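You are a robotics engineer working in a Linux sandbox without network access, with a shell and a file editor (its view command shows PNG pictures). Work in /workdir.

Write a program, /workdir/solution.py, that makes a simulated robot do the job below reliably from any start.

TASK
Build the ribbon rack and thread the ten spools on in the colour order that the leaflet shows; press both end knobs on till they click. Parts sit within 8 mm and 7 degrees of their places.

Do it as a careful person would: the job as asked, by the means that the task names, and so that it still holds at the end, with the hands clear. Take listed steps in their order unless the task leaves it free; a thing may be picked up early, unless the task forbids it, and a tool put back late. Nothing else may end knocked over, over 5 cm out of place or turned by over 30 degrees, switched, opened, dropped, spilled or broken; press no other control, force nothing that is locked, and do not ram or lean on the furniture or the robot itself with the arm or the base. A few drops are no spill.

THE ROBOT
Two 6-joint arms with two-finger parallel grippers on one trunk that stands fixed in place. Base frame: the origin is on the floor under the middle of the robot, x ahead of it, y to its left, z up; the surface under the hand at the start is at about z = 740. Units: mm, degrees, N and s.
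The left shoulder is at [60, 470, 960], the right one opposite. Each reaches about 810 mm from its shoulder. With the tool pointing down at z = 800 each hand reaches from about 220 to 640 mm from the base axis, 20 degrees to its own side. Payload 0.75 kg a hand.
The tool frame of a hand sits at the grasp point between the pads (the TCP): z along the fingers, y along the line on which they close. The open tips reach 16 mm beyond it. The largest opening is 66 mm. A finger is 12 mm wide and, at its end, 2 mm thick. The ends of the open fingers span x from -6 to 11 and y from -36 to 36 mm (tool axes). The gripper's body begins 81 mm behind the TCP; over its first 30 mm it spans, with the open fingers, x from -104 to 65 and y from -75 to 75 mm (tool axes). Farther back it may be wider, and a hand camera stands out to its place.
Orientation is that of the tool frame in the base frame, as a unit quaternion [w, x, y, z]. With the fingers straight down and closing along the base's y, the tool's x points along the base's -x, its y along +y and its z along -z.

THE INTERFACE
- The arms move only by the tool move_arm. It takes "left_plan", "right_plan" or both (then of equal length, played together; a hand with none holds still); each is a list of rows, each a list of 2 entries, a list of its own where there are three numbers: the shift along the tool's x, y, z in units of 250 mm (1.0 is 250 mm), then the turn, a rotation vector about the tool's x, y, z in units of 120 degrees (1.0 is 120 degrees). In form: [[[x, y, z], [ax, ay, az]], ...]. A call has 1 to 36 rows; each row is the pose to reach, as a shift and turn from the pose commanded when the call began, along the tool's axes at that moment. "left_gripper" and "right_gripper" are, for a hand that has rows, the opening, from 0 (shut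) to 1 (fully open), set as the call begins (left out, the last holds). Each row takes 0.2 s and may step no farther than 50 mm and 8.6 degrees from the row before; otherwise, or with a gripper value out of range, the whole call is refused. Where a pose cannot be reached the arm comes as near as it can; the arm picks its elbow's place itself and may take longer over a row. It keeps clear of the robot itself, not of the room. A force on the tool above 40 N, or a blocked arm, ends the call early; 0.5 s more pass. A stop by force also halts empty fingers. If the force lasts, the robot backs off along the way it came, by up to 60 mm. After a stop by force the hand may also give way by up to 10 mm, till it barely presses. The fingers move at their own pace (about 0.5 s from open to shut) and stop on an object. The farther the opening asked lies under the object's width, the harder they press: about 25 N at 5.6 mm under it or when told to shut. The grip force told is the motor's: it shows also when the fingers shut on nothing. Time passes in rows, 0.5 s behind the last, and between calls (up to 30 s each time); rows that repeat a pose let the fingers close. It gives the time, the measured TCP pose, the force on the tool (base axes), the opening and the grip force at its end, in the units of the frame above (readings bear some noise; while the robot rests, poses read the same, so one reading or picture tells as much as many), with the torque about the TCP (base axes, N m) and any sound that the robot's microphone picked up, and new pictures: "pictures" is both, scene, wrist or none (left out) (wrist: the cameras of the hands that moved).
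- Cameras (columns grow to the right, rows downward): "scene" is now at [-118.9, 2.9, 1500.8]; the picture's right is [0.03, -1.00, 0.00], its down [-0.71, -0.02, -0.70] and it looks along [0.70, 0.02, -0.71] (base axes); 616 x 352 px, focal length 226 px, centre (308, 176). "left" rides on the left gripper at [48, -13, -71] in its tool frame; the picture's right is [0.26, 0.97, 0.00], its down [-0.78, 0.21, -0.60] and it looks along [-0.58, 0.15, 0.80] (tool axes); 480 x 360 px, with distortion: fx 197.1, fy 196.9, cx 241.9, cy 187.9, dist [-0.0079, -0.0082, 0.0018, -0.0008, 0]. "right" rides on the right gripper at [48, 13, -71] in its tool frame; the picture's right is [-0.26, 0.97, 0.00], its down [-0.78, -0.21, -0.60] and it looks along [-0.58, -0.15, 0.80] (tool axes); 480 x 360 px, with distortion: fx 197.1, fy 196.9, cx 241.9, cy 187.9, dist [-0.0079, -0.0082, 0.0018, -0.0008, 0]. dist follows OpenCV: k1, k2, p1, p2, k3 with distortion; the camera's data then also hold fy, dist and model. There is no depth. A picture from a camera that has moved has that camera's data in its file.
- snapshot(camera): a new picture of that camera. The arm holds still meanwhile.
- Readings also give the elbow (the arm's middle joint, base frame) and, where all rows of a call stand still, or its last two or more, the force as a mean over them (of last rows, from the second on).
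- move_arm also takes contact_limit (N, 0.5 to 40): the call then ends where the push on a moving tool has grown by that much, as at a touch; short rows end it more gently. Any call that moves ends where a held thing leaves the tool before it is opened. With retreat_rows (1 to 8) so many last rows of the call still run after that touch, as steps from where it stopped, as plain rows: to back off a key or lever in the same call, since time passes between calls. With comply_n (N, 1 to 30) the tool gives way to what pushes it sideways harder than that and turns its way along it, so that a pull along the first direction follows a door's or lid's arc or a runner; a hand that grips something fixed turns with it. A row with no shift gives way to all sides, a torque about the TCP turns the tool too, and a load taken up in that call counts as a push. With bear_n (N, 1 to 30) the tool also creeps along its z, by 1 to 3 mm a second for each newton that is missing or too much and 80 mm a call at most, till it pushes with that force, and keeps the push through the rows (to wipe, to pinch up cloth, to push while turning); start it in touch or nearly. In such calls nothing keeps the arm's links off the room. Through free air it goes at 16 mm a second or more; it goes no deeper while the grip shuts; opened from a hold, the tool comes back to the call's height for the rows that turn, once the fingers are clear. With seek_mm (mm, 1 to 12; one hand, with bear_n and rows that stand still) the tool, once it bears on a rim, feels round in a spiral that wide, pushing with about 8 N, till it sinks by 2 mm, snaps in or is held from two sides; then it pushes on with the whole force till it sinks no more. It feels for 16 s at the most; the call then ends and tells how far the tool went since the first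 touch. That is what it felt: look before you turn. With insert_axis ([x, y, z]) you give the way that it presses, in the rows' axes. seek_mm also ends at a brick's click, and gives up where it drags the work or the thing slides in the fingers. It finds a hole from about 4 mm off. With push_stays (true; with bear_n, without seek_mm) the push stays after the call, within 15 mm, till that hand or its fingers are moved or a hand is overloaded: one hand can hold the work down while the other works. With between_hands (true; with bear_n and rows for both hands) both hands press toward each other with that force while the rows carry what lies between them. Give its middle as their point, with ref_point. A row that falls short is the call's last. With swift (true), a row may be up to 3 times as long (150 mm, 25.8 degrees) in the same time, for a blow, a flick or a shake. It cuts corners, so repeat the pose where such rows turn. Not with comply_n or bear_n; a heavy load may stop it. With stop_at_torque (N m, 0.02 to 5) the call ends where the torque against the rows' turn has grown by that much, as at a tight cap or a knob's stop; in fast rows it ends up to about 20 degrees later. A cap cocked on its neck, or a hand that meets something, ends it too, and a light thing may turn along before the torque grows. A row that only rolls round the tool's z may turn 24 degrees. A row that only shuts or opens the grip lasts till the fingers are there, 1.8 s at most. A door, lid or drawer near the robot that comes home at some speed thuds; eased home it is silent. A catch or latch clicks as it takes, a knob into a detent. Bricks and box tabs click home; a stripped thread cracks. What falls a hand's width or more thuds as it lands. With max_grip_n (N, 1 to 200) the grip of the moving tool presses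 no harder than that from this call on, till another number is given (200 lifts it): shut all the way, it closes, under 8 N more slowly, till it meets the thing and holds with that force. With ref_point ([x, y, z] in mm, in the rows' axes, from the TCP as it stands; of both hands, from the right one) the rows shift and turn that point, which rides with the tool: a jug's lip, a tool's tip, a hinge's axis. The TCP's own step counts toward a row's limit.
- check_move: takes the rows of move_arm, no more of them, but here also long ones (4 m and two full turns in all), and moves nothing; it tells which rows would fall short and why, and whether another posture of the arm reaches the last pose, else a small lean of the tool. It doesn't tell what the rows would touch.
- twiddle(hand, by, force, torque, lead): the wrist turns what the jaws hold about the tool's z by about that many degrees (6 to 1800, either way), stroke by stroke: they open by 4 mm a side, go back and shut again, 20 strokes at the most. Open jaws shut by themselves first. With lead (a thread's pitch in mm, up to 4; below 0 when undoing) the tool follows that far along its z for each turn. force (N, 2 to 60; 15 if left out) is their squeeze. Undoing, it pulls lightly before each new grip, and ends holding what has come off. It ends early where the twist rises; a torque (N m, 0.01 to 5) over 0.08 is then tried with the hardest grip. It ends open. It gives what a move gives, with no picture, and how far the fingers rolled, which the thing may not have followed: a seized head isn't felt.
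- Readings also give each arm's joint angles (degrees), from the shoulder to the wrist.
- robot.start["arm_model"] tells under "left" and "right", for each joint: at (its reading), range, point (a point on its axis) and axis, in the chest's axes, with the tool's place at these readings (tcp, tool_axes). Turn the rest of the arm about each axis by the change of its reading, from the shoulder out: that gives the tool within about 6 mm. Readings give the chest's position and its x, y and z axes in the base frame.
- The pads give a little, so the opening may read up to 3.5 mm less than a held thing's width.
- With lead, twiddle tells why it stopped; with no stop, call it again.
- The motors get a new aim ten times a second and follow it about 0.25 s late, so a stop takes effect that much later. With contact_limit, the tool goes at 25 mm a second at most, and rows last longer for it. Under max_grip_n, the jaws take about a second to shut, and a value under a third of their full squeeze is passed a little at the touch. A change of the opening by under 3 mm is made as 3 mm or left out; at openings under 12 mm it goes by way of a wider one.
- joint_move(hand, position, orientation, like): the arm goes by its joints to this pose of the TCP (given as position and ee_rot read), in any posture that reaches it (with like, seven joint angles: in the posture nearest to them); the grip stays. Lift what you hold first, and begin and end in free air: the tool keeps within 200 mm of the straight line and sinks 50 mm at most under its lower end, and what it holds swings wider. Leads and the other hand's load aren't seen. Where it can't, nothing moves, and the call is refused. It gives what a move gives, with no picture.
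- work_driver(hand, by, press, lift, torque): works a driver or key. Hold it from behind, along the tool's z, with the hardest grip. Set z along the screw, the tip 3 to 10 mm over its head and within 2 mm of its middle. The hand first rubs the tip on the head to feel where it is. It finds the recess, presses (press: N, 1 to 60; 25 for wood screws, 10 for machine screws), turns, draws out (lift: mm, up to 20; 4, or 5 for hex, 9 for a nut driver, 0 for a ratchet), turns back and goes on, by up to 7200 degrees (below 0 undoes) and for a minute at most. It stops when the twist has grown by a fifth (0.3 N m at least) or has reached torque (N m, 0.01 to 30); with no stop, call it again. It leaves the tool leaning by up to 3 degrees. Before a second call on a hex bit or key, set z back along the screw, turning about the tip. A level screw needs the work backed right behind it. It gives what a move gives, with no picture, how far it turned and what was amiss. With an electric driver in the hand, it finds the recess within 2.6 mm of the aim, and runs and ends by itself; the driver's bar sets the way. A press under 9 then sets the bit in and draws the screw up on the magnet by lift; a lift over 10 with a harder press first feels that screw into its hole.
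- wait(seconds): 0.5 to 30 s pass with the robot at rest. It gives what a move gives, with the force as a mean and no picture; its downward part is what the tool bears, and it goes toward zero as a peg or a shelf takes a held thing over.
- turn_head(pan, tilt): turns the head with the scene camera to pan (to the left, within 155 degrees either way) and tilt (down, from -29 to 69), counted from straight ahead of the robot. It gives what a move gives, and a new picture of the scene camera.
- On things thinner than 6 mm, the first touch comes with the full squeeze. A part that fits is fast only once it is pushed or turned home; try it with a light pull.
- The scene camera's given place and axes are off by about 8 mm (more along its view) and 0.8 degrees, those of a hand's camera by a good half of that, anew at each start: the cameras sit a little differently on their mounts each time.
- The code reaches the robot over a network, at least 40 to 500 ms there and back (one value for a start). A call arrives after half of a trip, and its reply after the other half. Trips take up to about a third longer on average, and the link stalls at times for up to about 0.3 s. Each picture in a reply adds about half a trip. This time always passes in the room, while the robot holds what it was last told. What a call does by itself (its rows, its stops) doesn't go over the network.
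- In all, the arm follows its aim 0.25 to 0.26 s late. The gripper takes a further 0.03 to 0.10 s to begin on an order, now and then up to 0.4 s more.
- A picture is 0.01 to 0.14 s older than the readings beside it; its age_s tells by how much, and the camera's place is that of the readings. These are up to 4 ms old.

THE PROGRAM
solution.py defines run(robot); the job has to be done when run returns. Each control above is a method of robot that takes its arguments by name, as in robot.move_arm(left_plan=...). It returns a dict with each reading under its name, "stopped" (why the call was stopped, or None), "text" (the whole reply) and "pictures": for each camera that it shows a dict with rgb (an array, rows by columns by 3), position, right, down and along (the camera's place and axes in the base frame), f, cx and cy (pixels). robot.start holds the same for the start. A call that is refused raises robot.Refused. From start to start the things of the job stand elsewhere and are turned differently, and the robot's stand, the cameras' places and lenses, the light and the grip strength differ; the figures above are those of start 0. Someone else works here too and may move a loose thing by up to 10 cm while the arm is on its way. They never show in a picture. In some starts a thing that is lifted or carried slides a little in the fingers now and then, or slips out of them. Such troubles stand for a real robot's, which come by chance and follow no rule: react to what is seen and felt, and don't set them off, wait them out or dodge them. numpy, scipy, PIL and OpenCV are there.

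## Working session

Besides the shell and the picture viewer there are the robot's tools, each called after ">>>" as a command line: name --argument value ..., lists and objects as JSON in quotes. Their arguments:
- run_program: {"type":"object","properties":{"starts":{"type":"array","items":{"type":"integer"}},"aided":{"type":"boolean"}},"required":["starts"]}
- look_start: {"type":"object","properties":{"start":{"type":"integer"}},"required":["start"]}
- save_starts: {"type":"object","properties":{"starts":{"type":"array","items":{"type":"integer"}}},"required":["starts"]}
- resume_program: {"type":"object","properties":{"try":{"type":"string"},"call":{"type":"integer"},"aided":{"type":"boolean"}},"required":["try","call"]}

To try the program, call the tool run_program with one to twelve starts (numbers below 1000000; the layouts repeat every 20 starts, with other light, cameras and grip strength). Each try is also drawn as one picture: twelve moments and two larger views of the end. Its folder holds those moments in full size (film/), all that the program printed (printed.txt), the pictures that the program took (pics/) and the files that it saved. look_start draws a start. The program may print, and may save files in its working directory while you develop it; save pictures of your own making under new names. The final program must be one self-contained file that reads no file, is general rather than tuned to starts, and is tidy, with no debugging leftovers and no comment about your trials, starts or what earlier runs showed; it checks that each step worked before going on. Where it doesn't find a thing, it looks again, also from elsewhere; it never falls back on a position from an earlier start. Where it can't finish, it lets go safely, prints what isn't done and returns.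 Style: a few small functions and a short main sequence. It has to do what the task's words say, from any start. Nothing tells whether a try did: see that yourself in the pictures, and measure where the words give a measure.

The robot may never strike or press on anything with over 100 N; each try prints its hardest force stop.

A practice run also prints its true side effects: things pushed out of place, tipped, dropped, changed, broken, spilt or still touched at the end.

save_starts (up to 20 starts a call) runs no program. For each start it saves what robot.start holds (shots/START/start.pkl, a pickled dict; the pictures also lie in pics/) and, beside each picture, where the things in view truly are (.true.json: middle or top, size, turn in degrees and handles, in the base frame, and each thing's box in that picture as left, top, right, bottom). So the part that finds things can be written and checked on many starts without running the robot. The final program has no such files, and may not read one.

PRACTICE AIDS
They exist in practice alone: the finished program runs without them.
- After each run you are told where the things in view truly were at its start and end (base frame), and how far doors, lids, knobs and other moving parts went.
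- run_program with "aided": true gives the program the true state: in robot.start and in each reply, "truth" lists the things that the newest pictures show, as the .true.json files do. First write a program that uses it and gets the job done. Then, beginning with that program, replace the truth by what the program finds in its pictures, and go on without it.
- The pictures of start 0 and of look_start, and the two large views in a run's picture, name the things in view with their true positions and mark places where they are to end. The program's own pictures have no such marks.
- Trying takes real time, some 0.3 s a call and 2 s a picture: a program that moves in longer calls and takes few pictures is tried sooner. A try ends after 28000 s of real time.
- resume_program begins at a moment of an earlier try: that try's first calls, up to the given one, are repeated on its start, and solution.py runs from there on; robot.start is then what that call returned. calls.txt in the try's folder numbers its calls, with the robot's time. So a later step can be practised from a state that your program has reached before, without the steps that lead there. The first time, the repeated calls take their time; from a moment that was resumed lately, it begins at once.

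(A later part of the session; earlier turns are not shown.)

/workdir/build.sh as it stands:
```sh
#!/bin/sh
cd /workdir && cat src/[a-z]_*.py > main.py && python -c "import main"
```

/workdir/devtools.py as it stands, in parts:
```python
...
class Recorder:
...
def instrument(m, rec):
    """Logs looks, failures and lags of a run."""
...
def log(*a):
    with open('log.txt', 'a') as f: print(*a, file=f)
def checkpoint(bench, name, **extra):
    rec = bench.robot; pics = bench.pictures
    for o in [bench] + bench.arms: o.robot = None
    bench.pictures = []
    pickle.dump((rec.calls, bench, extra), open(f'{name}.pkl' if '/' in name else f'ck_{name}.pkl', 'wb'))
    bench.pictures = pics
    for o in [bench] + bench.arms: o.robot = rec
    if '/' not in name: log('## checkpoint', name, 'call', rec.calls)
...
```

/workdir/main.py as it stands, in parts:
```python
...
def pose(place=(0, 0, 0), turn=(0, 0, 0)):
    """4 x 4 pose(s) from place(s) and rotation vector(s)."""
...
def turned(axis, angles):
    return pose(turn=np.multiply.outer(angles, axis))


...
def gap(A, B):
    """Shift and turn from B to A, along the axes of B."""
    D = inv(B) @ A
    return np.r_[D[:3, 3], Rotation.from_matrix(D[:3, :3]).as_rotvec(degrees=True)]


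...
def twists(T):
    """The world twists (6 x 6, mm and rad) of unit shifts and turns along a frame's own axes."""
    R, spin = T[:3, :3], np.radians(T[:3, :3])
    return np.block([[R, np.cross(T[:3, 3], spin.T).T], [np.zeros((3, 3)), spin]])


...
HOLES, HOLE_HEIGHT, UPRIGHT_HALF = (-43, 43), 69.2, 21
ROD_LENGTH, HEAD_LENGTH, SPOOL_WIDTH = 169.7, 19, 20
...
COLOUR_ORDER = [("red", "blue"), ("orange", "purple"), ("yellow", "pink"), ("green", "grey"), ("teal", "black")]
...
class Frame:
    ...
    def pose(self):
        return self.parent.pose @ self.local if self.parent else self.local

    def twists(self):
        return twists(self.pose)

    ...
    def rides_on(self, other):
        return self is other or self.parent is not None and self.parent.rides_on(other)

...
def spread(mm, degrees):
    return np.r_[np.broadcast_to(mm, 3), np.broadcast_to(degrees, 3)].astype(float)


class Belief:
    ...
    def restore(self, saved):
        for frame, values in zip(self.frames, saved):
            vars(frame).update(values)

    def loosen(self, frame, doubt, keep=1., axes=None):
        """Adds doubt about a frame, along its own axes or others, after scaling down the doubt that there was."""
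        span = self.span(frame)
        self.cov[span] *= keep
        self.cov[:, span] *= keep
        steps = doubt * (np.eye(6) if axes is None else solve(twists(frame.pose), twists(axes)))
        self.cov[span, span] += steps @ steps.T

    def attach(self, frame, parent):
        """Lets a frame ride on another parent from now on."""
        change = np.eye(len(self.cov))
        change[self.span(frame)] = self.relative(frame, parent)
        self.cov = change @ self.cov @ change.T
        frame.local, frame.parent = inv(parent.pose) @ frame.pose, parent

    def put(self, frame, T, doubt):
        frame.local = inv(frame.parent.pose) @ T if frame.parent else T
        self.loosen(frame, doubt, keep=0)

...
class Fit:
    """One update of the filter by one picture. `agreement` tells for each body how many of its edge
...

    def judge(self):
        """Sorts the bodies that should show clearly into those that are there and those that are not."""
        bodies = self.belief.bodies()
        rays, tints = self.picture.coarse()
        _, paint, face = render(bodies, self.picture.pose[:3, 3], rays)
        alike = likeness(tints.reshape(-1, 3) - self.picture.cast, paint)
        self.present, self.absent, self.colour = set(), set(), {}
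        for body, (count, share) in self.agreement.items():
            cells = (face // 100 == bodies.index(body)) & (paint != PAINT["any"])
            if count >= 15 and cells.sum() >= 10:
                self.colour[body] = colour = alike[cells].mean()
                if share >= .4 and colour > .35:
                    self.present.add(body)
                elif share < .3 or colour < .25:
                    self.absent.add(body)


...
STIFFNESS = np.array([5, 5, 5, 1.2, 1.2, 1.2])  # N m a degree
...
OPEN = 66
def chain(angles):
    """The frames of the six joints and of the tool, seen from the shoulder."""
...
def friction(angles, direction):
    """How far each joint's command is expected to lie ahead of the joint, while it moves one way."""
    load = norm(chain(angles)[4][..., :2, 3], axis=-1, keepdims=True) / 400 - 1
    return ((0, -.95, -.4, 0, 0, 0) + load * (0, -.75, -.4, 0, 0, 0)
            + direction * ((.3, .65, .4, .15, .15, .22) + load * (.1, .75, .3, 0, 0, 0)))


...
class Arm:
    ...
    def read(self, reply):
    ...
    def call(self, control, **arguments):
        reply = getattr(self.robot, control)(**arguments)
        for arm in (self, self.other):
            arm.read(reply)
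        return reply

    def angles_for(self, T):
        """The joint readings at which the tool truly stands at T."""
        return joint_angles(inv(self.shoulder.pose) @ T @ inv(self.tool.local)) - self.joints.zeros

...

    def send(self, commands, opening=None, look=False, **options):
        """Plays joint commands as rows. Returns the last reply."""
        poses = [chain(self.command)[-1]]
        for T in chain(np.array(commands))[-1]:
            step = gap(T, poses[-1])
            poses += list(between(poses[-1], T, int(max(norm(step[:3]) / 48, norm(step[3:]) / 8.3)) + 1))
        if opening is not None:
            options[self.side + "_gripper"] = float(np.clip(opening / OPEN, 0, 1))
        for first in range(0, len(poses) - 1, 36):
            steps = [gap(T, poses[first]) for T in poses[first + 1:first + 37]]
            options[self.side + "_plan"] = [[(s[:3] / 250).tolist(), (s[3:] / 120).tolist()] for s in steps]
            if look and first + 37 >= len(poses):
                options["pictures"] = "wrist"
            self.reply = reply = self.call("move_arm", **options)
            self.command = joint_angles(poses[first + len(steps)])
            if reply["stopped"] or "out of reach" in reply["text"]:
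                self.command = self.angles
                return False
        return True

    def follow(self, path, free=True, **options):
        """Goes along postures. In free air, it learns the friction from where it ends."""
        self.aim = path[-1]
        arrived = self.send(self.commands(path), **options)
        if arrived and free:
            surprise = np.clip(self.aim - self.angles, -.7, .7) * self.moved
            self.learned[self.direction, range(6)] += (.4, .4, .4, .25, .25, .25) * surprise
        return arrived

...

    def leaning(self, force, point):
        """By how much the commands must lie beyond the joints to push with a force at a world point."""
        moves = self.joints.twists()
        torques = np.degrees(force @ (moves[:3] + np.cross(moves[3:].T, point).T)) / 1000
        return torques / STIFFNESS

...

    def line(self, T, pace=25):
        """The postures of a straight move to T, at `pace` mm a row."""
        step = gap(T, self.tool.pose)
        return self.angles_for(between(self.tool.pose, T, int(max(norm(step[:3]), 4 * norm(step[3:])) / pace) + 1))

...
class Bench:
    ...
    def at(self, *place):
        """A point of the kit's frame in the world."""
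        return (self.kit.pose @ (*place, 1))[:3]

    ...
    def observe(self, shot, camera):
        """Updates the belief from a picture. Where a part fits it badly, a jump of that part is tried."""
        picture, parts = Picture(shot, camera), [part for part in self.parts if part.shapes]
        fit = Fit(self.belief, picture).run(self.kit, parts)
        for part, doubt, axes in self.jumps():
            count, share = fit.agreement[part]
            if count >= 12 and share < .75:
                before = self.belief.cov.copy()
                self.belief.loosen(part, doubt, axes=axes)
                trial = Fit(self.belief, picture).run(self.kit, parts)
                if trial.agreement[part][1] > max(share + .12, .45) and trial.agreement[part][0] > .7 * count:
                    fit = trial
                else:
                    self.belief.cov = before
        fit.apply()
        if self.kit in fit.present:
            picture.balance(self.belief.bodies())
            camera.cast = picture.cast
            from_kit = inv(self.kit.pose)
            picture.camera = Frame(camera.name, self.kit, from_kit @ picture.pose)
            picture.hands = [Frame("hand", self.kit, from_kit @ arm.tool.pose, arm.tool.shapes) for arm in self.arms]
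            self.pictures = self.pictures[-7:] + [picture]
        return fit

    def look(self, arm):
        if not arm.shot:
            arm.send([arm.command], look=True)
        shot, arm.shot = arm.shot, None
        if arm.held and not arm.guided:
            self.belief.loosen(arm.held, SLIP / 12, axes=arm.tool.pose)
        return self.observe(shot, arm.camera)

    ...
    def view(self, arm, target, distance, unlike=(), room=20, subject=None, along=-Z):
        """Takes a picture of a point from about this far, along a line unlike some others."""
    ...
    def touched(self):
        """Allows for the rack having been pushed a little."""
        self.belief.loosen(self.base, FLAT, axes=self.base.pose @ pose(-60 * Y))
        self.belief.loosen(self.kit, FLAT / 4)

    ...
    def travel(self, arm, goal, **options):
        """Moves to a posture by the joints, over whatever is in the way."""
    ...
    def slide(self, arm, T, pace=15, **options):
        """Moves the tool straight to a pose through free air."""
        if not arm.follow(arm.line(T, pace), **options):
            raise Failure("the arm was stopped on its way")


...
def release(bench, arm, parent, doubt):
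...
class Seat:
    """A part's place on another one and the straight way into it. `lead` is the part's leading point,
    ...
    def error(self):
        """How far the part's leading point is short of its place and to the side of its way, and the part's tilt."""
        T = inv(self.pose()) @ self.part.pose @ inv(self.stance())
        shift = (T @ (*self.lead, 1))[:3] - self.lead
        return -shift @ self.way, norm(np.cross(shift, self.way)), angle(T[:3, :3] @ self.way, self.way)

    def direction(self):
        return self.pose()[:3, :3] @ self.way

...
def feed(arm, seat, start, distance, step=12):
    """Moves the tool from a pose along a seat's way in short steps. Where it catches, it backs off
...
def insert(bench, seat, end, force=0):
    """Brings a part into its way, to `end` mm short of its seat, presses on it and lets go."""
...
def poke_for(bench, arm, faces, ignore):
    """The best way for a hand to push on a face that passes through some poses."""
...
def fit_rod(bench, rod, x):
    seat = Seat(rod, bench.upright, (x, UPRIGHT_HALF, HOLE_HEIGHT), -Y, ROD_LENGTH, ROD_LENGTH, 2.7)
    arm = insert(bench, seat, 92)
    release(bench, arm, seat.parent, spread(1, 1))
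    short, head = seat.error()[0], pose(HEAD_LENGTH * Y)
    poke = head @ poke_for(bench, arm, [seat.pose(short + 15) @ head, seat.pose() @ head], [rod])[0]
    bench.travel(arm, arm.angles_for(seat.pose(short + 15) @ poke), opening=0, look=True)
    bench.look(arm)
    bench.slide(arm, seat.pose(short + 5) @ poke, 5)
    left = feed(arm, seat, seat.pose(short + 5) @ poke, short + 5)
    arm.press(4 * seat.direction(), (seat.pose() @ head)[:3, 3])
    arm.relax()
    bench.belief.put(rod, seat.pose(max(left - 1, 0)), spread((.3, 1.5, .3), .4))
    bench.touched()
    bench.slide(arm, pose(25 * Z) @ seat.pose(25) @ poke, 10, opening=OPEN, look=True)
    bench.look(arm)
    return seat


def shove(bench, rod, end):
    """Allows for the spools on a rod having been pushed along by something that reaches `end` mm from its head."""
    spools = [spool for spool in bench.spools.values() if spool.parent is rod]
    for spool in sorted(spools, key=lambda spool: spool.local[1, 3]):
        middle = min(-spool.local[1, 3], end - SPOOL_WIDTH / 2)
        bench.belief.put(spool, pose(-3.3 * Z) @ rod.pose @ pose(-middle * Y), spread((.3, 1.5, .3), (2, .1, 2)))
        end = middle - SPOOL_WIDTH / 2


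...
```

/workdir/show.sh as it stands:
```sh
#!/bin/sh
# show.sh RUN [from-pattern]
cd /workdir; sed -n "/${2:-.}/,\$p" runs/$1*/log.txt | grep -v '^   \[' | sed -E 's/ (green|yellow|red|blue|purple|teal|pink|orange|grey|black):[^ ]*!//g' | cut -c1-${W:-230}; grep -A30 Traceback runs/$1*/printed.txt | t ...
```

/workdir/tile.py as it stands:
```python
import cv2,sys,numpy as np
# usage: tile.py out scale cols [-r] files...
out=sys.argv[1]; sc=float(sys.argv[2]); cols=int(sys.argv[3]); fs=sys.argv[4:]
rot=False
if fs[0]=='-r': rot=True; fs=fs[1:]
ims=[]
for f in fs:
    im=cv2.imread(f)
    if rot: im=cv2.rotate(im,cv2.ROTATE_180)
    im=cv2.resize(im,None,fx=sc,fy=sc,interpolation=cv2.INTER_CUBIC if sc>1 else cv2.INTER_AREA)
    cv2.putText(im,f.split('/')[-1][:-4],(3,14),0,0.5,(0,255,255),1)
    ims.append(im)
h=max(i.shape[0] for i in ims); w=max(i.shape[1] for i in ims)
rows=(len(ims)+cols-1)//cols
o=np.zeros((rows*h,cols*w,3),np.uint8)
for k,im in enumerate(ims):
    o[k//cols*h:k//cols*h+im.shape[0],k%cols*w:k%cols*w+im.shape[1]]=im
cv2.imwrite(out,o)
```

>>> resume_program --try "024_start0" --call 104

```text
start 0: the program ran to its end; ended at 425 s after 65 calls; force stops 0; side effects: none; picture: runs/025_start0/film.png
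truly, at the start (base frame, mm): white upright middle [480.0, 251.0, 797.0], turned -90.0 degrees; headed rod middle [342.0, 104.0, 767.0], turned 0.0 degrees; blue ribbon spool middle [471.0, -105.0, 772.0], turned 0.0 degrees; purple ribbon spool middle [388.0, -161.0, 772.0], turned 0.0 degrees; pink ribbon spool middle [554.0, -105.0, 772.0], turned 0.0 degrees; grey ribbon spool middle [388.0, -49.0, 772.0], turned 0.0 degrees; black ribbon spool middle [305.0, -105.0, 772.0], turned 0.0 degrees; headed rod middle [286.0, 104.0, 767.0], turned 0.0 degrees; red ribbon spool middle [554.0, -161.0, 772.0], turned 0.0 degrees; orange ribbon spool middle [305.0, -49.0, 772.0], turned 0.0 degrees; yellow ribbon spool middle [471.0, -161.0, 772.0], turned 0.0 degrees; green ribbon spool middle [305.0, -161.0, 772.0], turned 0.0 degrees; teal ribbon spool middle [388.0, -105.0, 772.0], turned 0.0 degrees; white tie bar middle [400.0, 340.0, 765.0], turned 35.0 degrees; brown end knob middle [325.0, 330.0, 761.0], turned 0.0 degrees; brown end knob middle [325.0, 267.0, 761.0], turned 0.0 degrees
truly, at the end (base frame, mm): white upright middle [475.0, 156.0, 805.0], turned 90.0 degrees; headed rod middle [518.0, 103.0, 823.0], turned 166.0 degrees; blue ribbon spool middle [518.0, 46.0, 818.0], turned 2.0 degrees; purple ribbon spool middle [518.0, 24.0, 817.0], turned 2.0 degrees; pink ribbon spool middle [554.0, -106.0, 773.0], turned 0.0 degrees; grey ribbon spool middle [388.0, -50.0, 773.0], turned 0.0 degrees; black ribbon spool middle [305.0, -106.0, 773.0], turned 0.0 degrees; headed rod middle [432.0, 103.0, 823.0], turned 4.0 degrees; red ribbon spool middle [432.0, 47.0, 818.0], turned 7.0 degrees; orange ribbon spool middle [433.0, 26.0, 817.0], turned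 8.0 degrees; yellow ribbon spool middle [471.0, -162.0, 773.0], turned 0.0 degrees; green ribbon spool middle [305.0, -162.0, 773.0], turned 0.0 degrees; teal ribbon spool middle [388.0, -106.0, 773.0], turned 0.0 degrees; white tie bar middle [400.0, 340.0, 765.0], turned 35.0 degrees; brown end knob middle [325.0, 330.0, 761.0], turned 0.0 degrees; brown end knob middle [325.0, 267.0, 761.0], turned 0.0 degrees
```

```bash
cd /workdir && sed -i 's/ | sed -E .*| cut/ | cut/' show.sh && W=170 ./show.sh 025 | sed -E 's/ (green|yellow|teal|pink|grey|black|knob|base):[^ ]*!//g'; python tile.py view/a.jpg .5 4 $(ls runs/025*/ov/* | sed -n '1,8p;24,40p' | head -16)
```

```text
== pick blue spool
  choose 0.5s right tool z [ 0.    0.26 -0.96] x [-0.01 -0.96 -0.26] at [-0.   -0.78  2.9 ]
[106] right camera 1.9s kit:483/0.84/0.75 blue:151/0.90/0.67
[107] right camera 0.4s kit:342/0.89/0.74 blue:148/0.92/0.74
[114] right camera 0.5s kit:340/0.90/0.75 blue:120/0.92/0.72
[115] right camera 0.2s kit:38/1.00/0.92 blue:119/0.87/0.73
[116] right camera 0.2s kit:44/0.89/0.95 blue:118/0.89/0.70
  advance to 13: at [13.25  0.82  0.32] base [-0.15 -0.15  0.09] F [ -8.8 -10.2   1.6]
[117] right camera 0.2s kit:36/1.00/0.93 blue:116/0.89/0.72
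  advance to -10: at [-10.54   0.94   0.17] base [-0.16 -0.48  0.13] F [ -9.7 -13.    2.3]
  feed 17: left -0.2 in 2 calls
[122] right camera 1.1s kit:70/0.93/0.89 blue:133/0.95/0.63
DONE (np.float64(-1.1783847260048983), np.float64(2.932964512283149), np.float64(0.5523952382324849))
## checkpoint blue call 122
== pick red spool
  choose 0.4s right tool z [ 0.    0.26 -0.97] x [0.01 0.97 0.26] at [-0.   -0.78  2.9 ]
[123] right camera 0.2s kit:475/0.92/0.71 red:177/0.89/0.76
[124] right camera 0.2s kit:308/0.85/0.75 red:103/0.73/0.61
[128] right camera 0.4s kit:363/0.91/0.79 red:114/0.82/0.60
[129] right camera 0.3s kit:246/0.85/0.81 red:112/0.88/0.63
[130] right camera 0.3s kit:250/0.85/0.85 red:113/0.82/0.50
  advance to 13: at [14.87  2.96  0.23] base [-0.34 -0.18  0.04] F [ -9.  -10.7   1.3]
[131] right camera 0.3s kit:253/0.83/0.85 red:114/0.82/0.57
  advance to 7: at [7.71 0.6  0.22] base [-0.35 -0.16  0.04] F [ -9.6 -11.9   0.6]
[132] right camera 0.3s kit:254/0.87/0.85 red:102/0.81/0.42
  advance to -10: at [-9.73  0.67  0.12] base [-0.44  0.09  0.03] F [-10.5 -13.3   0.7]
  feed 18: left 1.3 in 2 calls
[137] right camera 0.3s kit:510/0.88/0.84 red:71/0.82/0.70
DONE (np.float64(0.7625036011580182), np.float64(3.342563736343083), np.float64(1.0285015031251679))
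## checkpoint red call 137
== pick purple spool
  choose 0.5s right tool z [ 0.    0.51 -0.86] x [-0.01 -0.86 -0.51] at [-0.  -1.5  2.6]
[139] right camera 0.4s kit:698/0.68/0.77 purple:143/0.92/0.68
[140] right camera 0.4s kit:525/0.79/0.70 purple:140/0.94/0.47
[144] right camera 0.6s kit:449/0.82/0.80 purple:108/0.89/0.54
[145] right camera 1.2s kit:48/0.96/0.94 purple:103/0.90/0.64
[146] right camera 0.2s kit:48/0.96/0.95 purple:103/0.94/0.61
  advance to 13: at [13.38  1.68  0.4 ] base [-0.15 -0.04 -0.05] F [-10.8  -8.9   1.9]
[147] right camera 1.3s kit:48/1.00/0.93 purple:103/0.93/0.62
  advance to -10: at [-9.97  1.24  0.24] base [-0.09 -0.35 -0.09] F [-11.  -11.6  -0.1]
  feed 18: left 0.5 in 2 calls
[152] right camera 1.1s kit:168/0.83/0.86 purple:133/0.92/0.68
DONE (np.float64(3.157678748563564), np.float64(3.9059199736324), np.float64(0.5944711833258628))
## checkpoint purple call 152
== pick orange spool
  choose 0.7s right tool z [ 0.    0.26 -0.97] x [-0.01 -0.97 -0.26] at [-0.   -0.78  2.9 ]
[153] right camera 0.7s kit:670/0.85/0.81 orange:154/0.90/0.64
[154] right camera 0.3s kit:569/0.81/0.77 orange:148/0.89/0.63
[160] right camera 1.0s kit:467/0.84/0.81 orange:121/0.92/0.68
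[161] right camera 1.2s kit:161/0.81/0.89 orange:117/0.94/0.69
[162] right camera 1.2s kit:149/0.82/0.90 orange:114/0.93/0.64
  advance to 13: at [14.03  2.59  0.13] base [-0.11  0.02 -0.06] F [ -9.2 -10.2   1.3]
[163] right camera 1.2s kit:156/0.79/0.90 orange:111/0.95/0.65
  advance to 7: at [7.25 0.7  0.15] base [-0.11  0.02 -0.04] F [ -8.8 -11.7   0.4]
[164] right camera 1.5s kit:174/0.80/0.90 orange:113/0.94/0.69
  advance to -10: at [-10.1    0.72   0.09] base [-0.05 -0.2  -0.08] F [-11.2 -12.9   1. ]
  feed 18: left 0.1 in 2 calls
[169] right camera 0.2s kit:265/0.75/0.90 orange:126/0.95/0.60
DONE (np.float64(1.2572439182284114), np.float64(3.7851540532005044), np.float64(2.1948391984561746))
## checkpoint orange call 169
```

View /workdir/view/a.jpg

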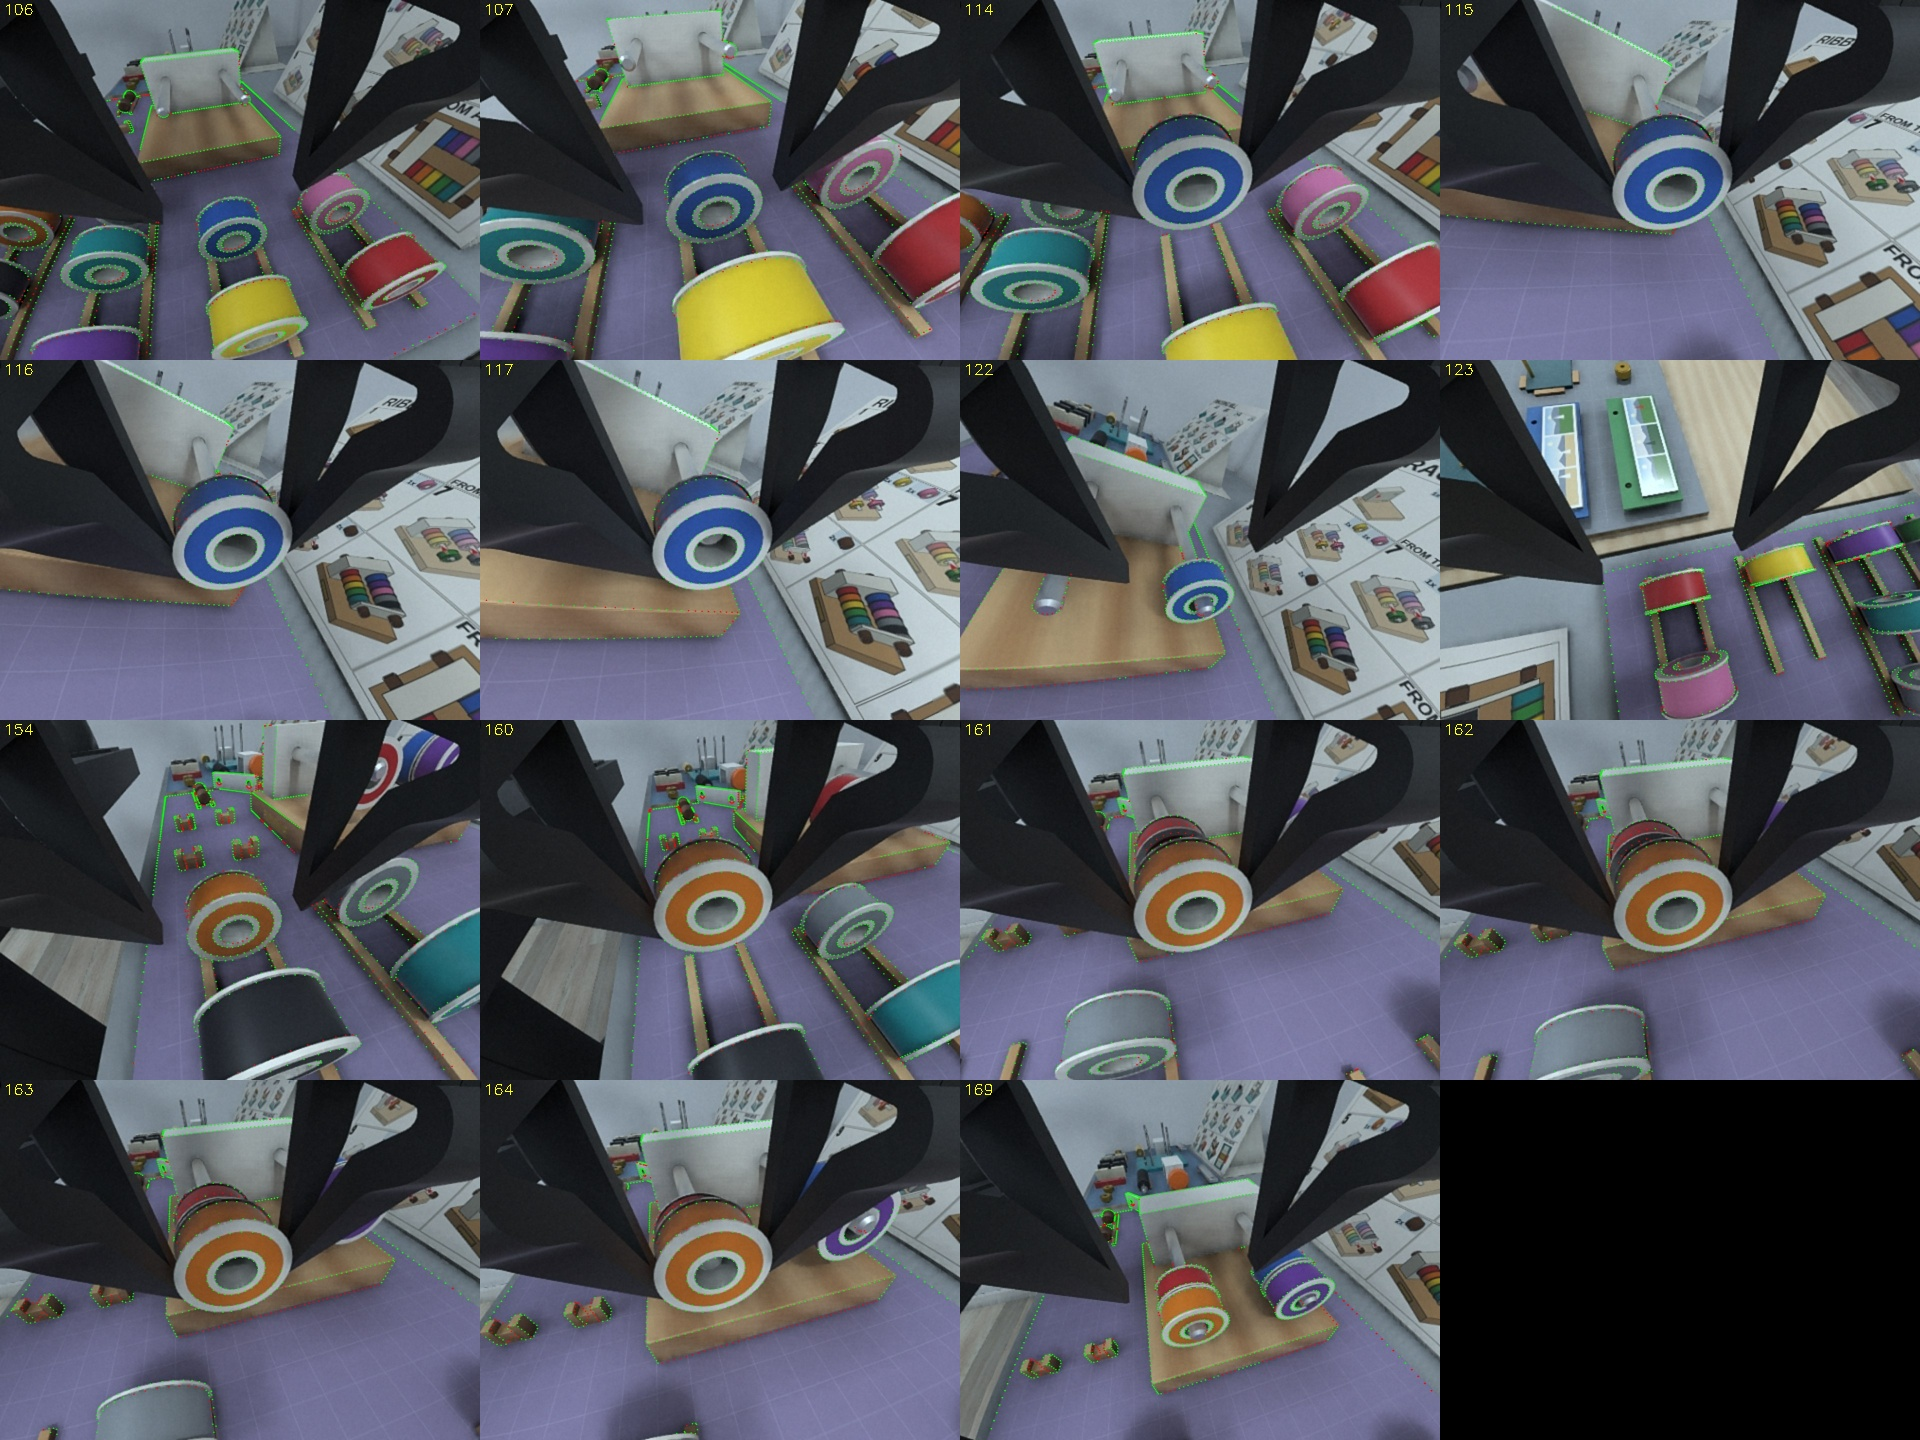

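```bash
cd /workdir && python - <<'EOF'
def sub(f,a,b):
    s=open(f).read(); assert a in s,(f,a); open(f,'w').write(s.replace(a,b))
s=open('src/h_fitting.py').read()
s=s[:s.index('def shove')]+'''def hang(bench, rod, droop, doubt):
    """Puts a rod where it hangs in its hole, about whose middle it can tilt a little."""
    x, y, _ = rod.local[:3, 3]
    pivot = bench.upright.pose @ pose((np.sign(x) * HOLES[1], 0, HOLE_HEIGHT))
    bench.belief.put(rod, pivot @ turned(X, droop) @ pose(max(y, UPRIGHT_HALF) * Y), spread(.1, .01))
    bench.belief.loosen(rod, spread((.1, 1, .2), (doubt, 0, doubt)), axes=pivot)


def shove(bench, rod, end):
    """Allows for the spools on a rod having been pushed along by something that reaches `end` mm from its head."""
    hang(bench, rod, 1.7, .4)
    spools = [spool for spool in bench.spools.values() if spool.parent is rod]
    for spool in sorted(spools, key=lambda spool: spool.local[1, 3]):
        middle = min(-spool.local[1, 3], end - SPOOL_WIDTH / 2)
        bench.belief.put(spool, rod.pose @ pose((0, -middle, -3.3)), spread((.3, 1.5, .2), (2, .1, 2)))
        end = middle - SPOOL_WIDTH / 2


def fit_spool(bench, rod, spool):
    seat = Seat(spool, rod, (18 - ROD_LENGTH) * Y, Y, SPOOL_WIDTH / 2, 28, 5)
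    arm = insert(bench, seat, 0)
    bench.belief.attach(spool, rod)
    shove(bench, rod, ROD_LENGTH)
    release(bench, arm, rod, spread(0, 0))
    return seat


def fit_tie(bench):
    tips = np.mean([(rod.local @ (0, -ROD_LENGTH, 0, 1))[:3] for rod in bench.rods], axis=0)
    middle = UPRIGHT_HALF + 5 * SPOOL_WIDTH + 4
    seat = Seat(bench.tie, bench.upright, (tips[0], -middle, tips[2]), Y, 4, 4 - middle - tips[1], 3.5)
    arm = insert(bench, seat, 0, 3)
    for rod in bench.rods:
        shove(bench, rod, 2 * UPRIGHT_HALF + 5 * SPOOL_WIDTH + max(seat.error()[0], 0))
    bench.belief.put(bench.tie, pose(-1.3 * Z) @ bench.tie.pose, spread(1, 1.5))
    release(bench, arm, bench.upright, spread(0, 0))
    return seat
'''
open('src/h_fitting.py','w').write(s)
sub('src/h_fitting.py',"    bench.belief.put(rod, seat.pose(max(left - 1, 0)), spread((.3, 1.5, .3), .4))\n","    bench.belief.put(rod, seat.pose(left - 1), spread(0, 0))\n    hang(bench, rod, .7, .9)\n")
EOF
./build.sh; cat > solution.py <<'EOF'
import sys; sys.path.insert(0, '/workdir')
from devtools import *
import main as m
from main import *
def run(robot):
    rec = Recorder(robot); instrument(m, rec)
    bench = restore('025_start0/ck_orange.pkl', rec)
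    def tips(): log('TIPS', [(rod.local @ (0, -ROD_LENGTH, 0, 1))[:3] for rod in bench.rods])
    tips()
    for rod in bench.rods: shove(bench, rod, ROD_LENGTH)
    for k, pair in enumerate(COLOUR_ORDER[2:]):
        for rod, colour in zip(bench.rods, pair[::-1]):
            seat = m.fit_spool(bench, rod, bench.spools[colour]); log('DONE', np.round(seat.error(), 1)); tips(); checkpoint(bench, colour)
    seat = m.fit_tie(bench); log('DONE', np.round(seat.error(), 1)); tips(); checkpoint(bench, 'tie')
EOF
```

```text
(no output)
```

>>> resume_program --try "025_start0" --call 169

```text
start 0: the program ran to its end; ended at 708 s after 113 calls; force stops 0; side effects: none; picture: runs/026_start0/film.png
truly, at the start (base frame, mm): white upright middle [480.0, 251.0, 797.0], turned -90.0 degrees; headed rod middle [342.0, 104.0, 767.0], turned 0.0 degrees; blue ribbon spool middle [471.0, -105.0, 772.0], turned 0.0 degrees; purple ribbon spool middle [388.0, -161.0, 772.0], turned 0.0 degrees; pink ribbon spool middle [554.0, -105.0, 772.0], turned 0.0 degrees; grey ribbon spool middle [388.0, -49.0, 772.0], turned 0.0 degrees; black ribbon spool middle [305.0, -105.0, 772.0], turned 0.0 degrees; headed rod middle [286.0, 104.0, 767.0], turned 0.0 degrees; red ribbon spool middle [554.0, -161.0, 772.0], turned 0.0 degrees; orange ribbon spool middle [305.0, -49.0, 772.0], turned 0.0 degrees; yellow ribbon spool middle [471.0, -161.0, 772.0], turned 0.0 degrees; green ribbon spool middle [305.0, -161.0, 772.0], turned 0.0 degrees; teal ribbon spool middle [388.0, -105.0, 772.0], turned 0.0 degrees; white tie bar middle [400.0, 340.0, 765.0], turned 35.0 degrees; brown end knob middle [325.0, 330.0, 761.0], turned 0.0 degrees; brown end knob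 middle [325.0, 267.0, 761.0], turned 0.0 degrees
truly, at the end (base frame, mm): white upright middle [475.0, 156.0, 805.0], turned 90.0 degrees; headed rod middle [517.0, 108.0, 823.0], turned 165.0 degrees; blue ribbon spool middle [517.0, 125.0, 821.0], turned 2.0 degrees; purple ribbon spool middle [517.0, 105.0, 820.0], turned 1.0 degrees; pink ribbon spool middle [517.0, 85.0, 819.0], turned 3.0 degrees; grey ribbon spool middle [517.0, 65.0, 819.0], turned 3.0 degrees; black ribbon spool middle [516.0, 45.0, 818.0], turned 1.0 degrees; headed rod middle [431.0, 103.0, 823.0], turned 4.0 degrees; red ribbon spool middle [431.0, 125.0, 821.0], turned 8.0 degrees; orange ribbon spool middle [431.0, 105.0, 820.0], turned 172.0 degrees; yellow ribbon spool middle [431.0, 85.0, 819.0], turned 172.0 degrees; green ribbon spool middle [430.0, 65.0, 819.0], turned 171.0 degrees; teal ribbon spool middle [431.0, 45.0, 818.0], turned 45.0 degrees; white tie bar middle [473.0, 30.0, 819.0], turned -90.0 degrees; brown end knob middle [325.0, 330.0, 761.0], turned 0.0 degrees; brown end knob middle [325.0, 267.0, 761.0], turned 0.0 degrees
```

```bash
cd /workdir && W=150 ./show.sh 026 | grep -v camera; W=150 ./show.sh 026 "pick tie" | sed -E 's/ (green|yellow|teal|pink|grey|black|knob|base|red|blue|purple|orange):[^ ]*!//g' | grep camera; python tile.py view/a.jpg .5 4 $(ls runs/026*/ov/* | tail -12)
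```

```text
TIPS [array([  43.4 , -148.03,   68.13]), array([ -42.04, -149.46,   69.11])]
== pick pink spool
  choose 0.4s right tool z [ 0.    0.5  -0.86] x [-0.01 -0.86 -0.5 ] at [-0.  -1.5  2.6]
  advance to 13: at [14.23  2.26  0.19] base [-0.08 -0.16 -0.02] F [-10.1  -8.9   1.6]
  advance to -10: at [-9.06  1.75  0.36] base [ 0.18 -0.18 -0.11] F [-11.  -11.2   1.9]
  feed 19: left 0.6 in 2 calls
DONE [-18.    3.4   0.6]
TIPS [array([  42.73, -147.14,   65.82]), array([ -42.43, -148.47,   65.87])]
## checkpoint pink call 185
== pick yellow spool
  choose 0.5s right tool z [-0.   -0.26 -0.97] x [ 0.01  0.97 -0.26] at [0.   0.78 2.9 ]
  advance to 13: at [14.76  2.97  0.2 ] base [-0.03  0.03 -0.01] F [-8.1 -8.7  0.2]
  advance to 7: at [6.57 1.94 0.06] base [ 0.01  0.02 -0.02] F [ -9.4 -10.9   1.2]
  advance to -10: at [-9.07  2.26  0.11] base [ 0.11 -0.19 -0.06] F [ -9.3 -12.3   0.4]
  feed 19: left 0.9 in 2 calls
DONE [2.1 3.2 0.5]
TIPS [array([  42.67, -146.73,   65.53]), array([ -42.92, -147.75,   65.52])]
## checkpoint yellow call 202
== pick grey spool
  choose 0.6s right tool z [ 0.    0.5  -0.87] x [-0.01 -0.87 -0.5 ] at [-0.  -1.5  2.6]
  advance to 13: at [12.69  0.84  0.42] base [-0.15 -0.1   0.02] F [-10.8  -9.6   1.2]
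  advance to -10: at [-8.73  1.12  0.14] base [ 0.12 -0.02 -0.1 ] F [-10.6 -10.4   1.4]
  feed 19: left 0.5 in 2 calls
DONE [-18.3   3.3   0. ]
TIPS [array([  43.3 , -146.32,   65.62]), array([ -42.95, -147.8 ,   65.02])]
## checkpoint grey call 216
== pick green spool
  choose 0.7s right tool z [-0.   -0.26 -0.97] x [-0.01 -0.97  0.26] at [0.   0.78 2.9 ]
  advance to 13: at [13.18  1.1   0.13] base [-0.27  0.08  0.04] F [ -9.  -10.5   1. ]
  advance to -10: at [-7.63  1.2   1.29] base [ 2.17  1.26 -1.11] F [ -9.4 -13.    0.5]
  feed 20: left 0.5 in 2 calls
DONE [1.1 3.2 0.9]
TIPS [array([  43.17, -146.11,   65.21]), array([ -42.74, -148.3 ,   67.33])]
## checkpoint green call 231
== pick black spool
  choose 0.7s left tool z [-0.01 -0.5  -0.87] x [ 0.01  0.87 -0.5 ] at [0.  1.5 2.6]
  advance to 13: at [14.93  1.12  0.39] base [-0.01  0.1  -0.08] F [ 13.8 -12.9  -3.9]
  advance to -10: at [-9.05  1.77  0.3 ] base [-0.04 -0.22 -0.05] F [ 13.  -11.9  -3.8]
  feed 19: left -0.1 in 2 calls
DONE [-17.8   3.3   0.3]
TIPS [array([  41.13, -146.03,   65.86]), array([ -42.63, -148.18,   67.02])]
## checkpoint black call 247
== pick teal spool
  choose 0.8s right tool z [ 0.    0.26 -0.97] x [-0.01 -0.97 -0.26] at [-0.   -0.78  2.9 ]
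  advance to 13: at [13.12  1.82  0.24] base [-0.1   0.31 -0.01] F [ -8.7 -10.4   0.7]
  advance to -10: at [-9.52  0.5   0.34] base [-0.08  0.14 -0.03] F [ -9.6 -12.6   0.6]
  feed 18: left 0.8 in 2 calls
DONE [3.  3.2 0.7]
TIPS [array([  41.03, -145.01,   65.93]), array([ -42.93, -147.21,   66.28])]
## checkpoint teal call 262
== pick tie bar
  choose 0.2s left tool z [-0.28  0.42 -0.87] x [-0.49  0.71  0.5 ] at [3.  0.  9.2]
  advance to 13: at [11.59  3.33  0.43] base [-0.11 -0.24  0.03] F [ 11.2 -16.3  -3.9]
  advance to 7: at [6.3  2.9  0.12] base [-0.09 -0.25  0.02] F [ 10.  -14.9  -4.1]
  advance to 4: at [4.27 2.48 0.25] base [-0.08 -0.23  0.03] F [ 10.  -15.7  -3.6]
  advance to -10: at [-8.21  1.71  0.43] base [ 0.39  0.63 -0.03] F [  9.3 -14.9  -3.9]
  feed 17: left 2.1 in 3 calls
DONE [1.  1.3 0.3]
TIPS [array([  43.14, -146.12,   65.83]), array([ -43.62, -147.14,   65.54])]
## checkpoint tie call 282
[264] left camera 0.8s kit:256/0.89/0.71 tie:106/0.80/0.83
[265] left camera 0.2s kit:148/0.92/0.83 tie:104/0.92/0.83
[269] left camera 0.2s kit:175/0.87/0.84 tie:66/0.86/0.69
[271] left camera 0.3s kit:384/0.97/0.84 tie:69/0.80/0.52
[272] left camera 0.3s kit:376/0.94/0.86 tie:69/0.78/0.47
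[273] left camera 0.9s kit:367/0.95/0.86 tie:69/0.70/0.53
[274] left camera 0.3s kit:369/0.94/0.88 tie:59/0.76/0.48
[275] left camera 0.3s kit:352/0.93/0.87 tie:33/0.82/0.51
[282] left camera 0.4s kit:505/0.93/0.87 tie:42/0.71/0.81
```

View /workdir/view/a.jpg

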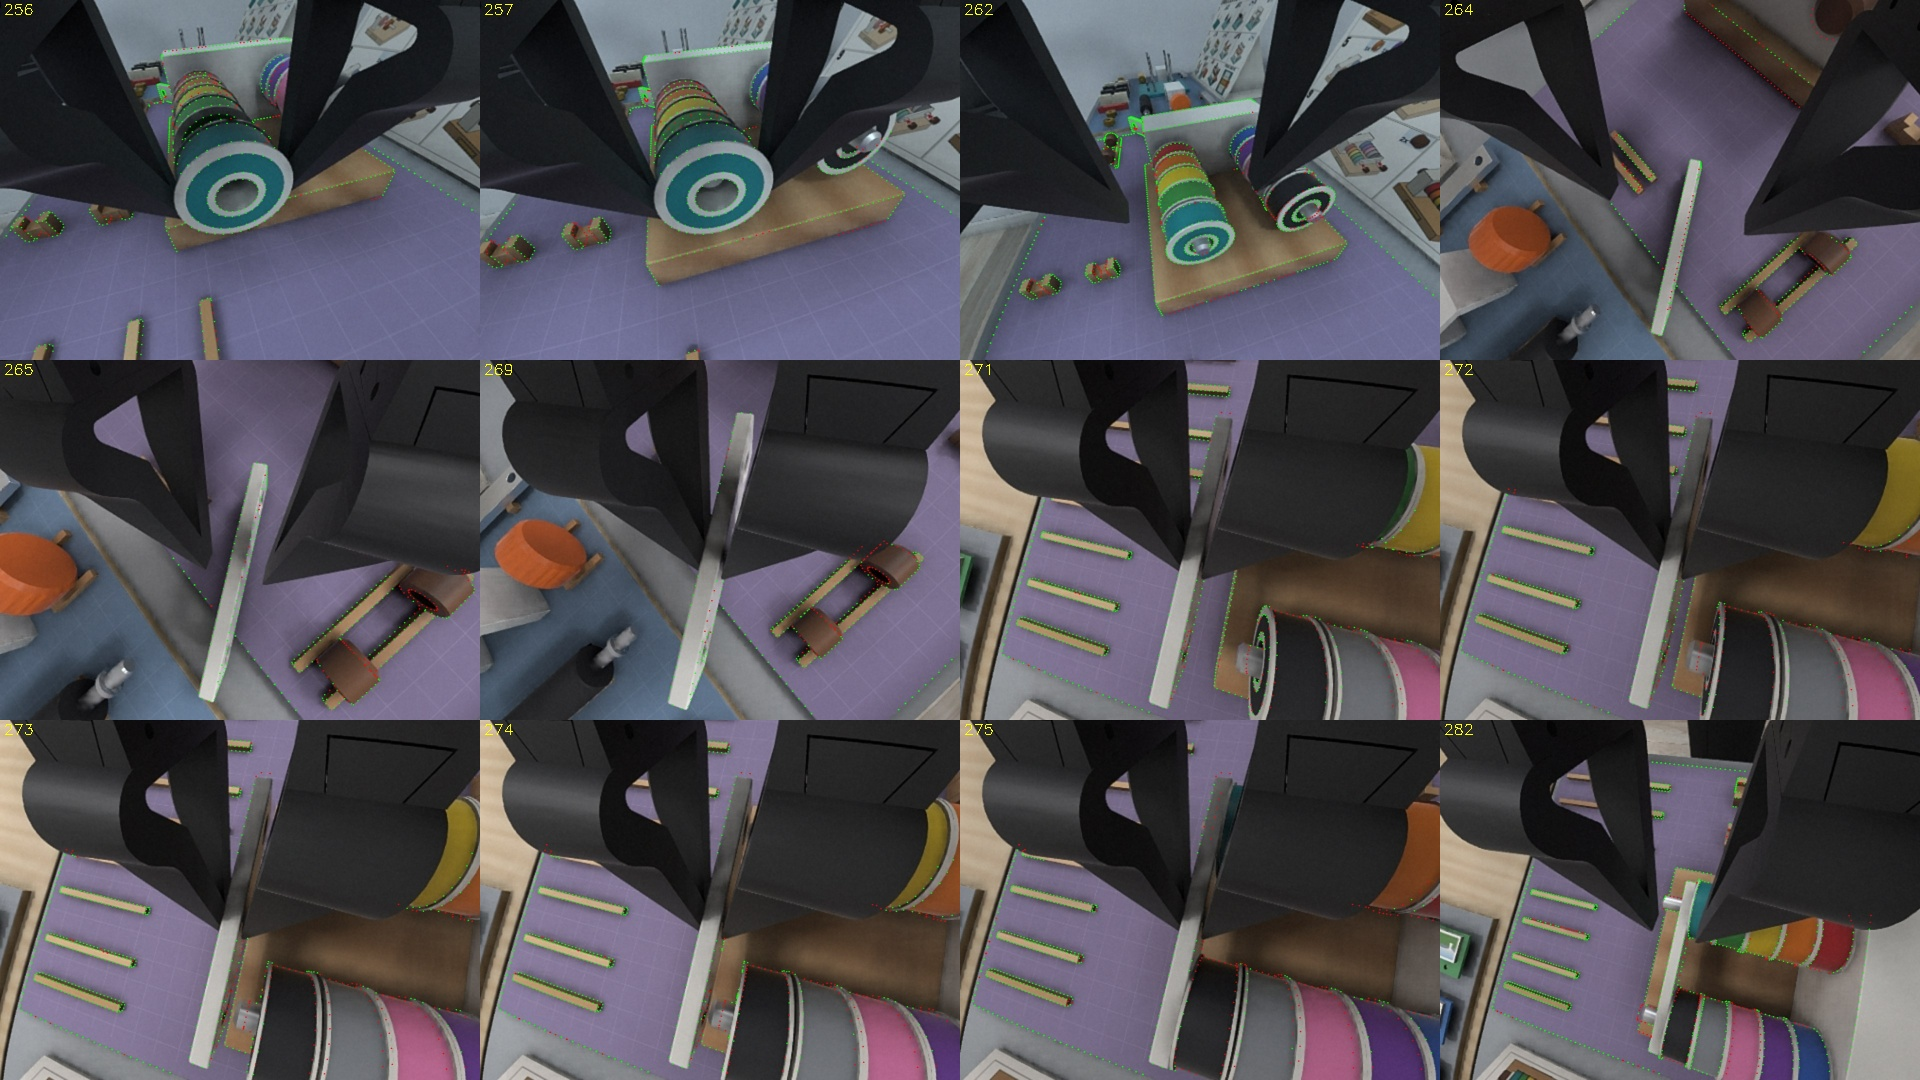

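```bash
cd /workdir && python - <<'EOF'
def sub(f,a,b):
    s=open(f).read(); assert a in s,(f,a); open(f,'w').write(s.replace(a,b))
sub('src/f_bench.py','''            count, share = fit.agreement[part]
            if count >= 12 and share < .75:
                before = self.belief.cov.copy()
                self.belief.loosen(part, doubt, axes=axes)
                trial = Fit(self.belief, picture).run(self.kit, parts)
                if trial.agreement[part][1] > max(share + .12, .45) and trial.agreement[part][0] > .7 * count:
''','''            due, found = fit.tally(part)
            if due >= 12 and found < .72 * due:
                before = self.belief.cov.copy()
                self.belief.loosen(part, doubt, axes=axes)
                trial = Fit(self.belief, picture).run(self.kit, parts)
                now_due, now_found = trial.tally(part)
                if now_found > max(found + 4, max(found / due + .12, .45) * now_due):
''')
sub('src/c_vision.py','''    def judge(self):''','''    def tally(self, part):
        """How many samples were due, and how many were found, on a part and on all that rides on it."""
        return sum(np.array([count, count * share]) for body, (count, share) in self.agreement.items() if body.rides_on(part))

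    def judge(self):''')
s=open('src/d_arm.py').read()
a=s.index('    def send(');b=s.index('    def follow(')
s=s[:a]+'''    def rows(self, commands):
        """Joint commands as rows of a plan, which count from the present command."""
        steps = [gap(T, chain(self.command)[-1]) for T in chain(np.array(commands))[-1]]
        return {self.side + "_plan": [[(step[:3] / 250).tolist(), (step[3:] / 120).tolist()] for step in steps]}

    def done(self, reply, command):
        """Whether a call went to its end. If not, the robot now holds the measured posture."""
        complete = not reply["stopped"] and "out of reach" not in reply["text"]
        self.command = command if complete else self.angles
        return complete

    def send(self, commands, opening=None, look=False):
        """Plays joint commands, with more rows between them where the steps are long."""
        rows = [self.command]
        for command in commands:
            step = gap(chain(command)[-1], chain(rows[-1])[-1])
            rows += list(np.linspace(rows[-1], command, int(max(norm(step[:3]) / 46, norm(step[3:]) / 8)) + 2)[1:])
        options = {} if opening is None else {self.side + "_gripper": float(np.clip(opening / OPEN, 0, 1))}
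        for first in range(1, len(rows), 36):
            some = rows[first:first + 36]
            if look and first + 36 >= len(rows):
                options["pictures"] = "wrist"
            if not self.done(self.call("move_arm", **self.rows(some), **options), some[-1]):
                return False
        return True

'''+s[b:]
a=s.index('    def leaning(');b=s.index('    def line(')
s=s[:a]+'''    def leaning(self, force, point, angles):
        """Commands that raise the tool's push at a world point to a force, in a given posture."""
        moves = self.joints.twists()
        lean = np.degrees(force @ (moves[:3] + np.cross(moves[3:].T, point).T)) / 1000 / STIFFNESS
        goal = angles + lean + friction(angles, np.tanh(lean / .3)) + self.learned.mean(0)
        self.direction[:], self.aim = 0, angles
        return np.linspace(self.command, goal, 5)[[1, 2, 3, 4, 4, 4]]

    def press(self, force, point):
        return self.send(self.leaning(force, point, self.angles))

    def relax(self):
        """Takes all push off the joints."""
        return self.send(self.leaning(0 * X, 0 * X, self.angles)[:4])

'''+s[b:]
open('src/d_arm.py','w').write(s)
EOF
./build.sh; cat > solution.py <<'EOF'
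import sys; sys.path.insert(0, '/workdir')
from devtools import *
import main as m
from main import *
def run(robot):
    rec = Recorder(robot); instrument(m, rec)
    bench = restore('026_start0/ck_tie.pkl', rec)
    left, right = bench.arms
    def tips(): log('TIPS', [(rod.local @ (0, -ROD_LENGTH, 0, 1))[:3] for rod in bench.rods], 'tie', gap(bench.tie.local, np.eye(4))[:3])
    for k, pair in enumerate(COLOUR_ORDER):
        for rod, colour in zip(bench.rods, pair[::-1]):
            bench.belief.put(bench.spools[colour], bench.upright.pose @ pose((np.sign(rod.local[0, 3]) * 43, -31 - 20 * k, 65.5 - .65 * k)), spread(1, 1))
    rod, knob = bench.rods[0], bench.knobs[0]
    seat = Seat(rod, bench.upright, (43, UPRIGHT_HALF, HOLE_HEIGHT), -Y, ROD_LENGTH, ROD_LENGTH, 2.7)
    head = pose(HEAD_LENGTH * Y); arm = left
    bench.belief.loosen(rod, spread((0, 3, 0), 0))
    poke = head @ poke_for(bench, arm, [seat.pose(20) @ head, seat.pose() @ head], [rod])[0]
    bench.travel(arm, arm.angles_for(seat.pose(25) @ poke), look=True); bench.look(arm); tips()
    bench.slide(arm, seat.pose(12) @ poke, 5, opening=0)
    m.feed(arm, seat, seat.pose(12) @ poke, 12)
    arm.press(4 * seat.direction(), (seat.pose() @ head)[:3, 3]); arm.relax()
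    bench.belief.put(rod, seat.pose(), spread(0, 0)); hang(bench, rod, 1.7, .4); bench.touched()
    bench.slide(arm, pose(25 * Z) @ seat.pose(25) @ poke, 10, opening=OPEN, look=True); bench.look(arm); tips()
    checkpoint(bench, 'home')
    seat = Seat(knob, rod, (-ROD_LENGTH + 19.7 - 10.5) * Y, Y, 10.5, 19.7, 3.5)
    arm = m.insert(bench, seat, 4); log('IN', seat.error())
    m.release(bench, arm, rod, spread(1, 3)); log('DONE', seat.error()); tips()
    checkpoint(bench, 'knob')
    bench.view(left, bench.at(43, -140, 72), 150, along=(0, 0, -1)); tips()
    bench.view(left, bench.at(43, 20, 72), 150, along=(0, -.5, -1)); tips()
    checkpoint(bench, 'seen')
EOF
```

```text
(no output)
```

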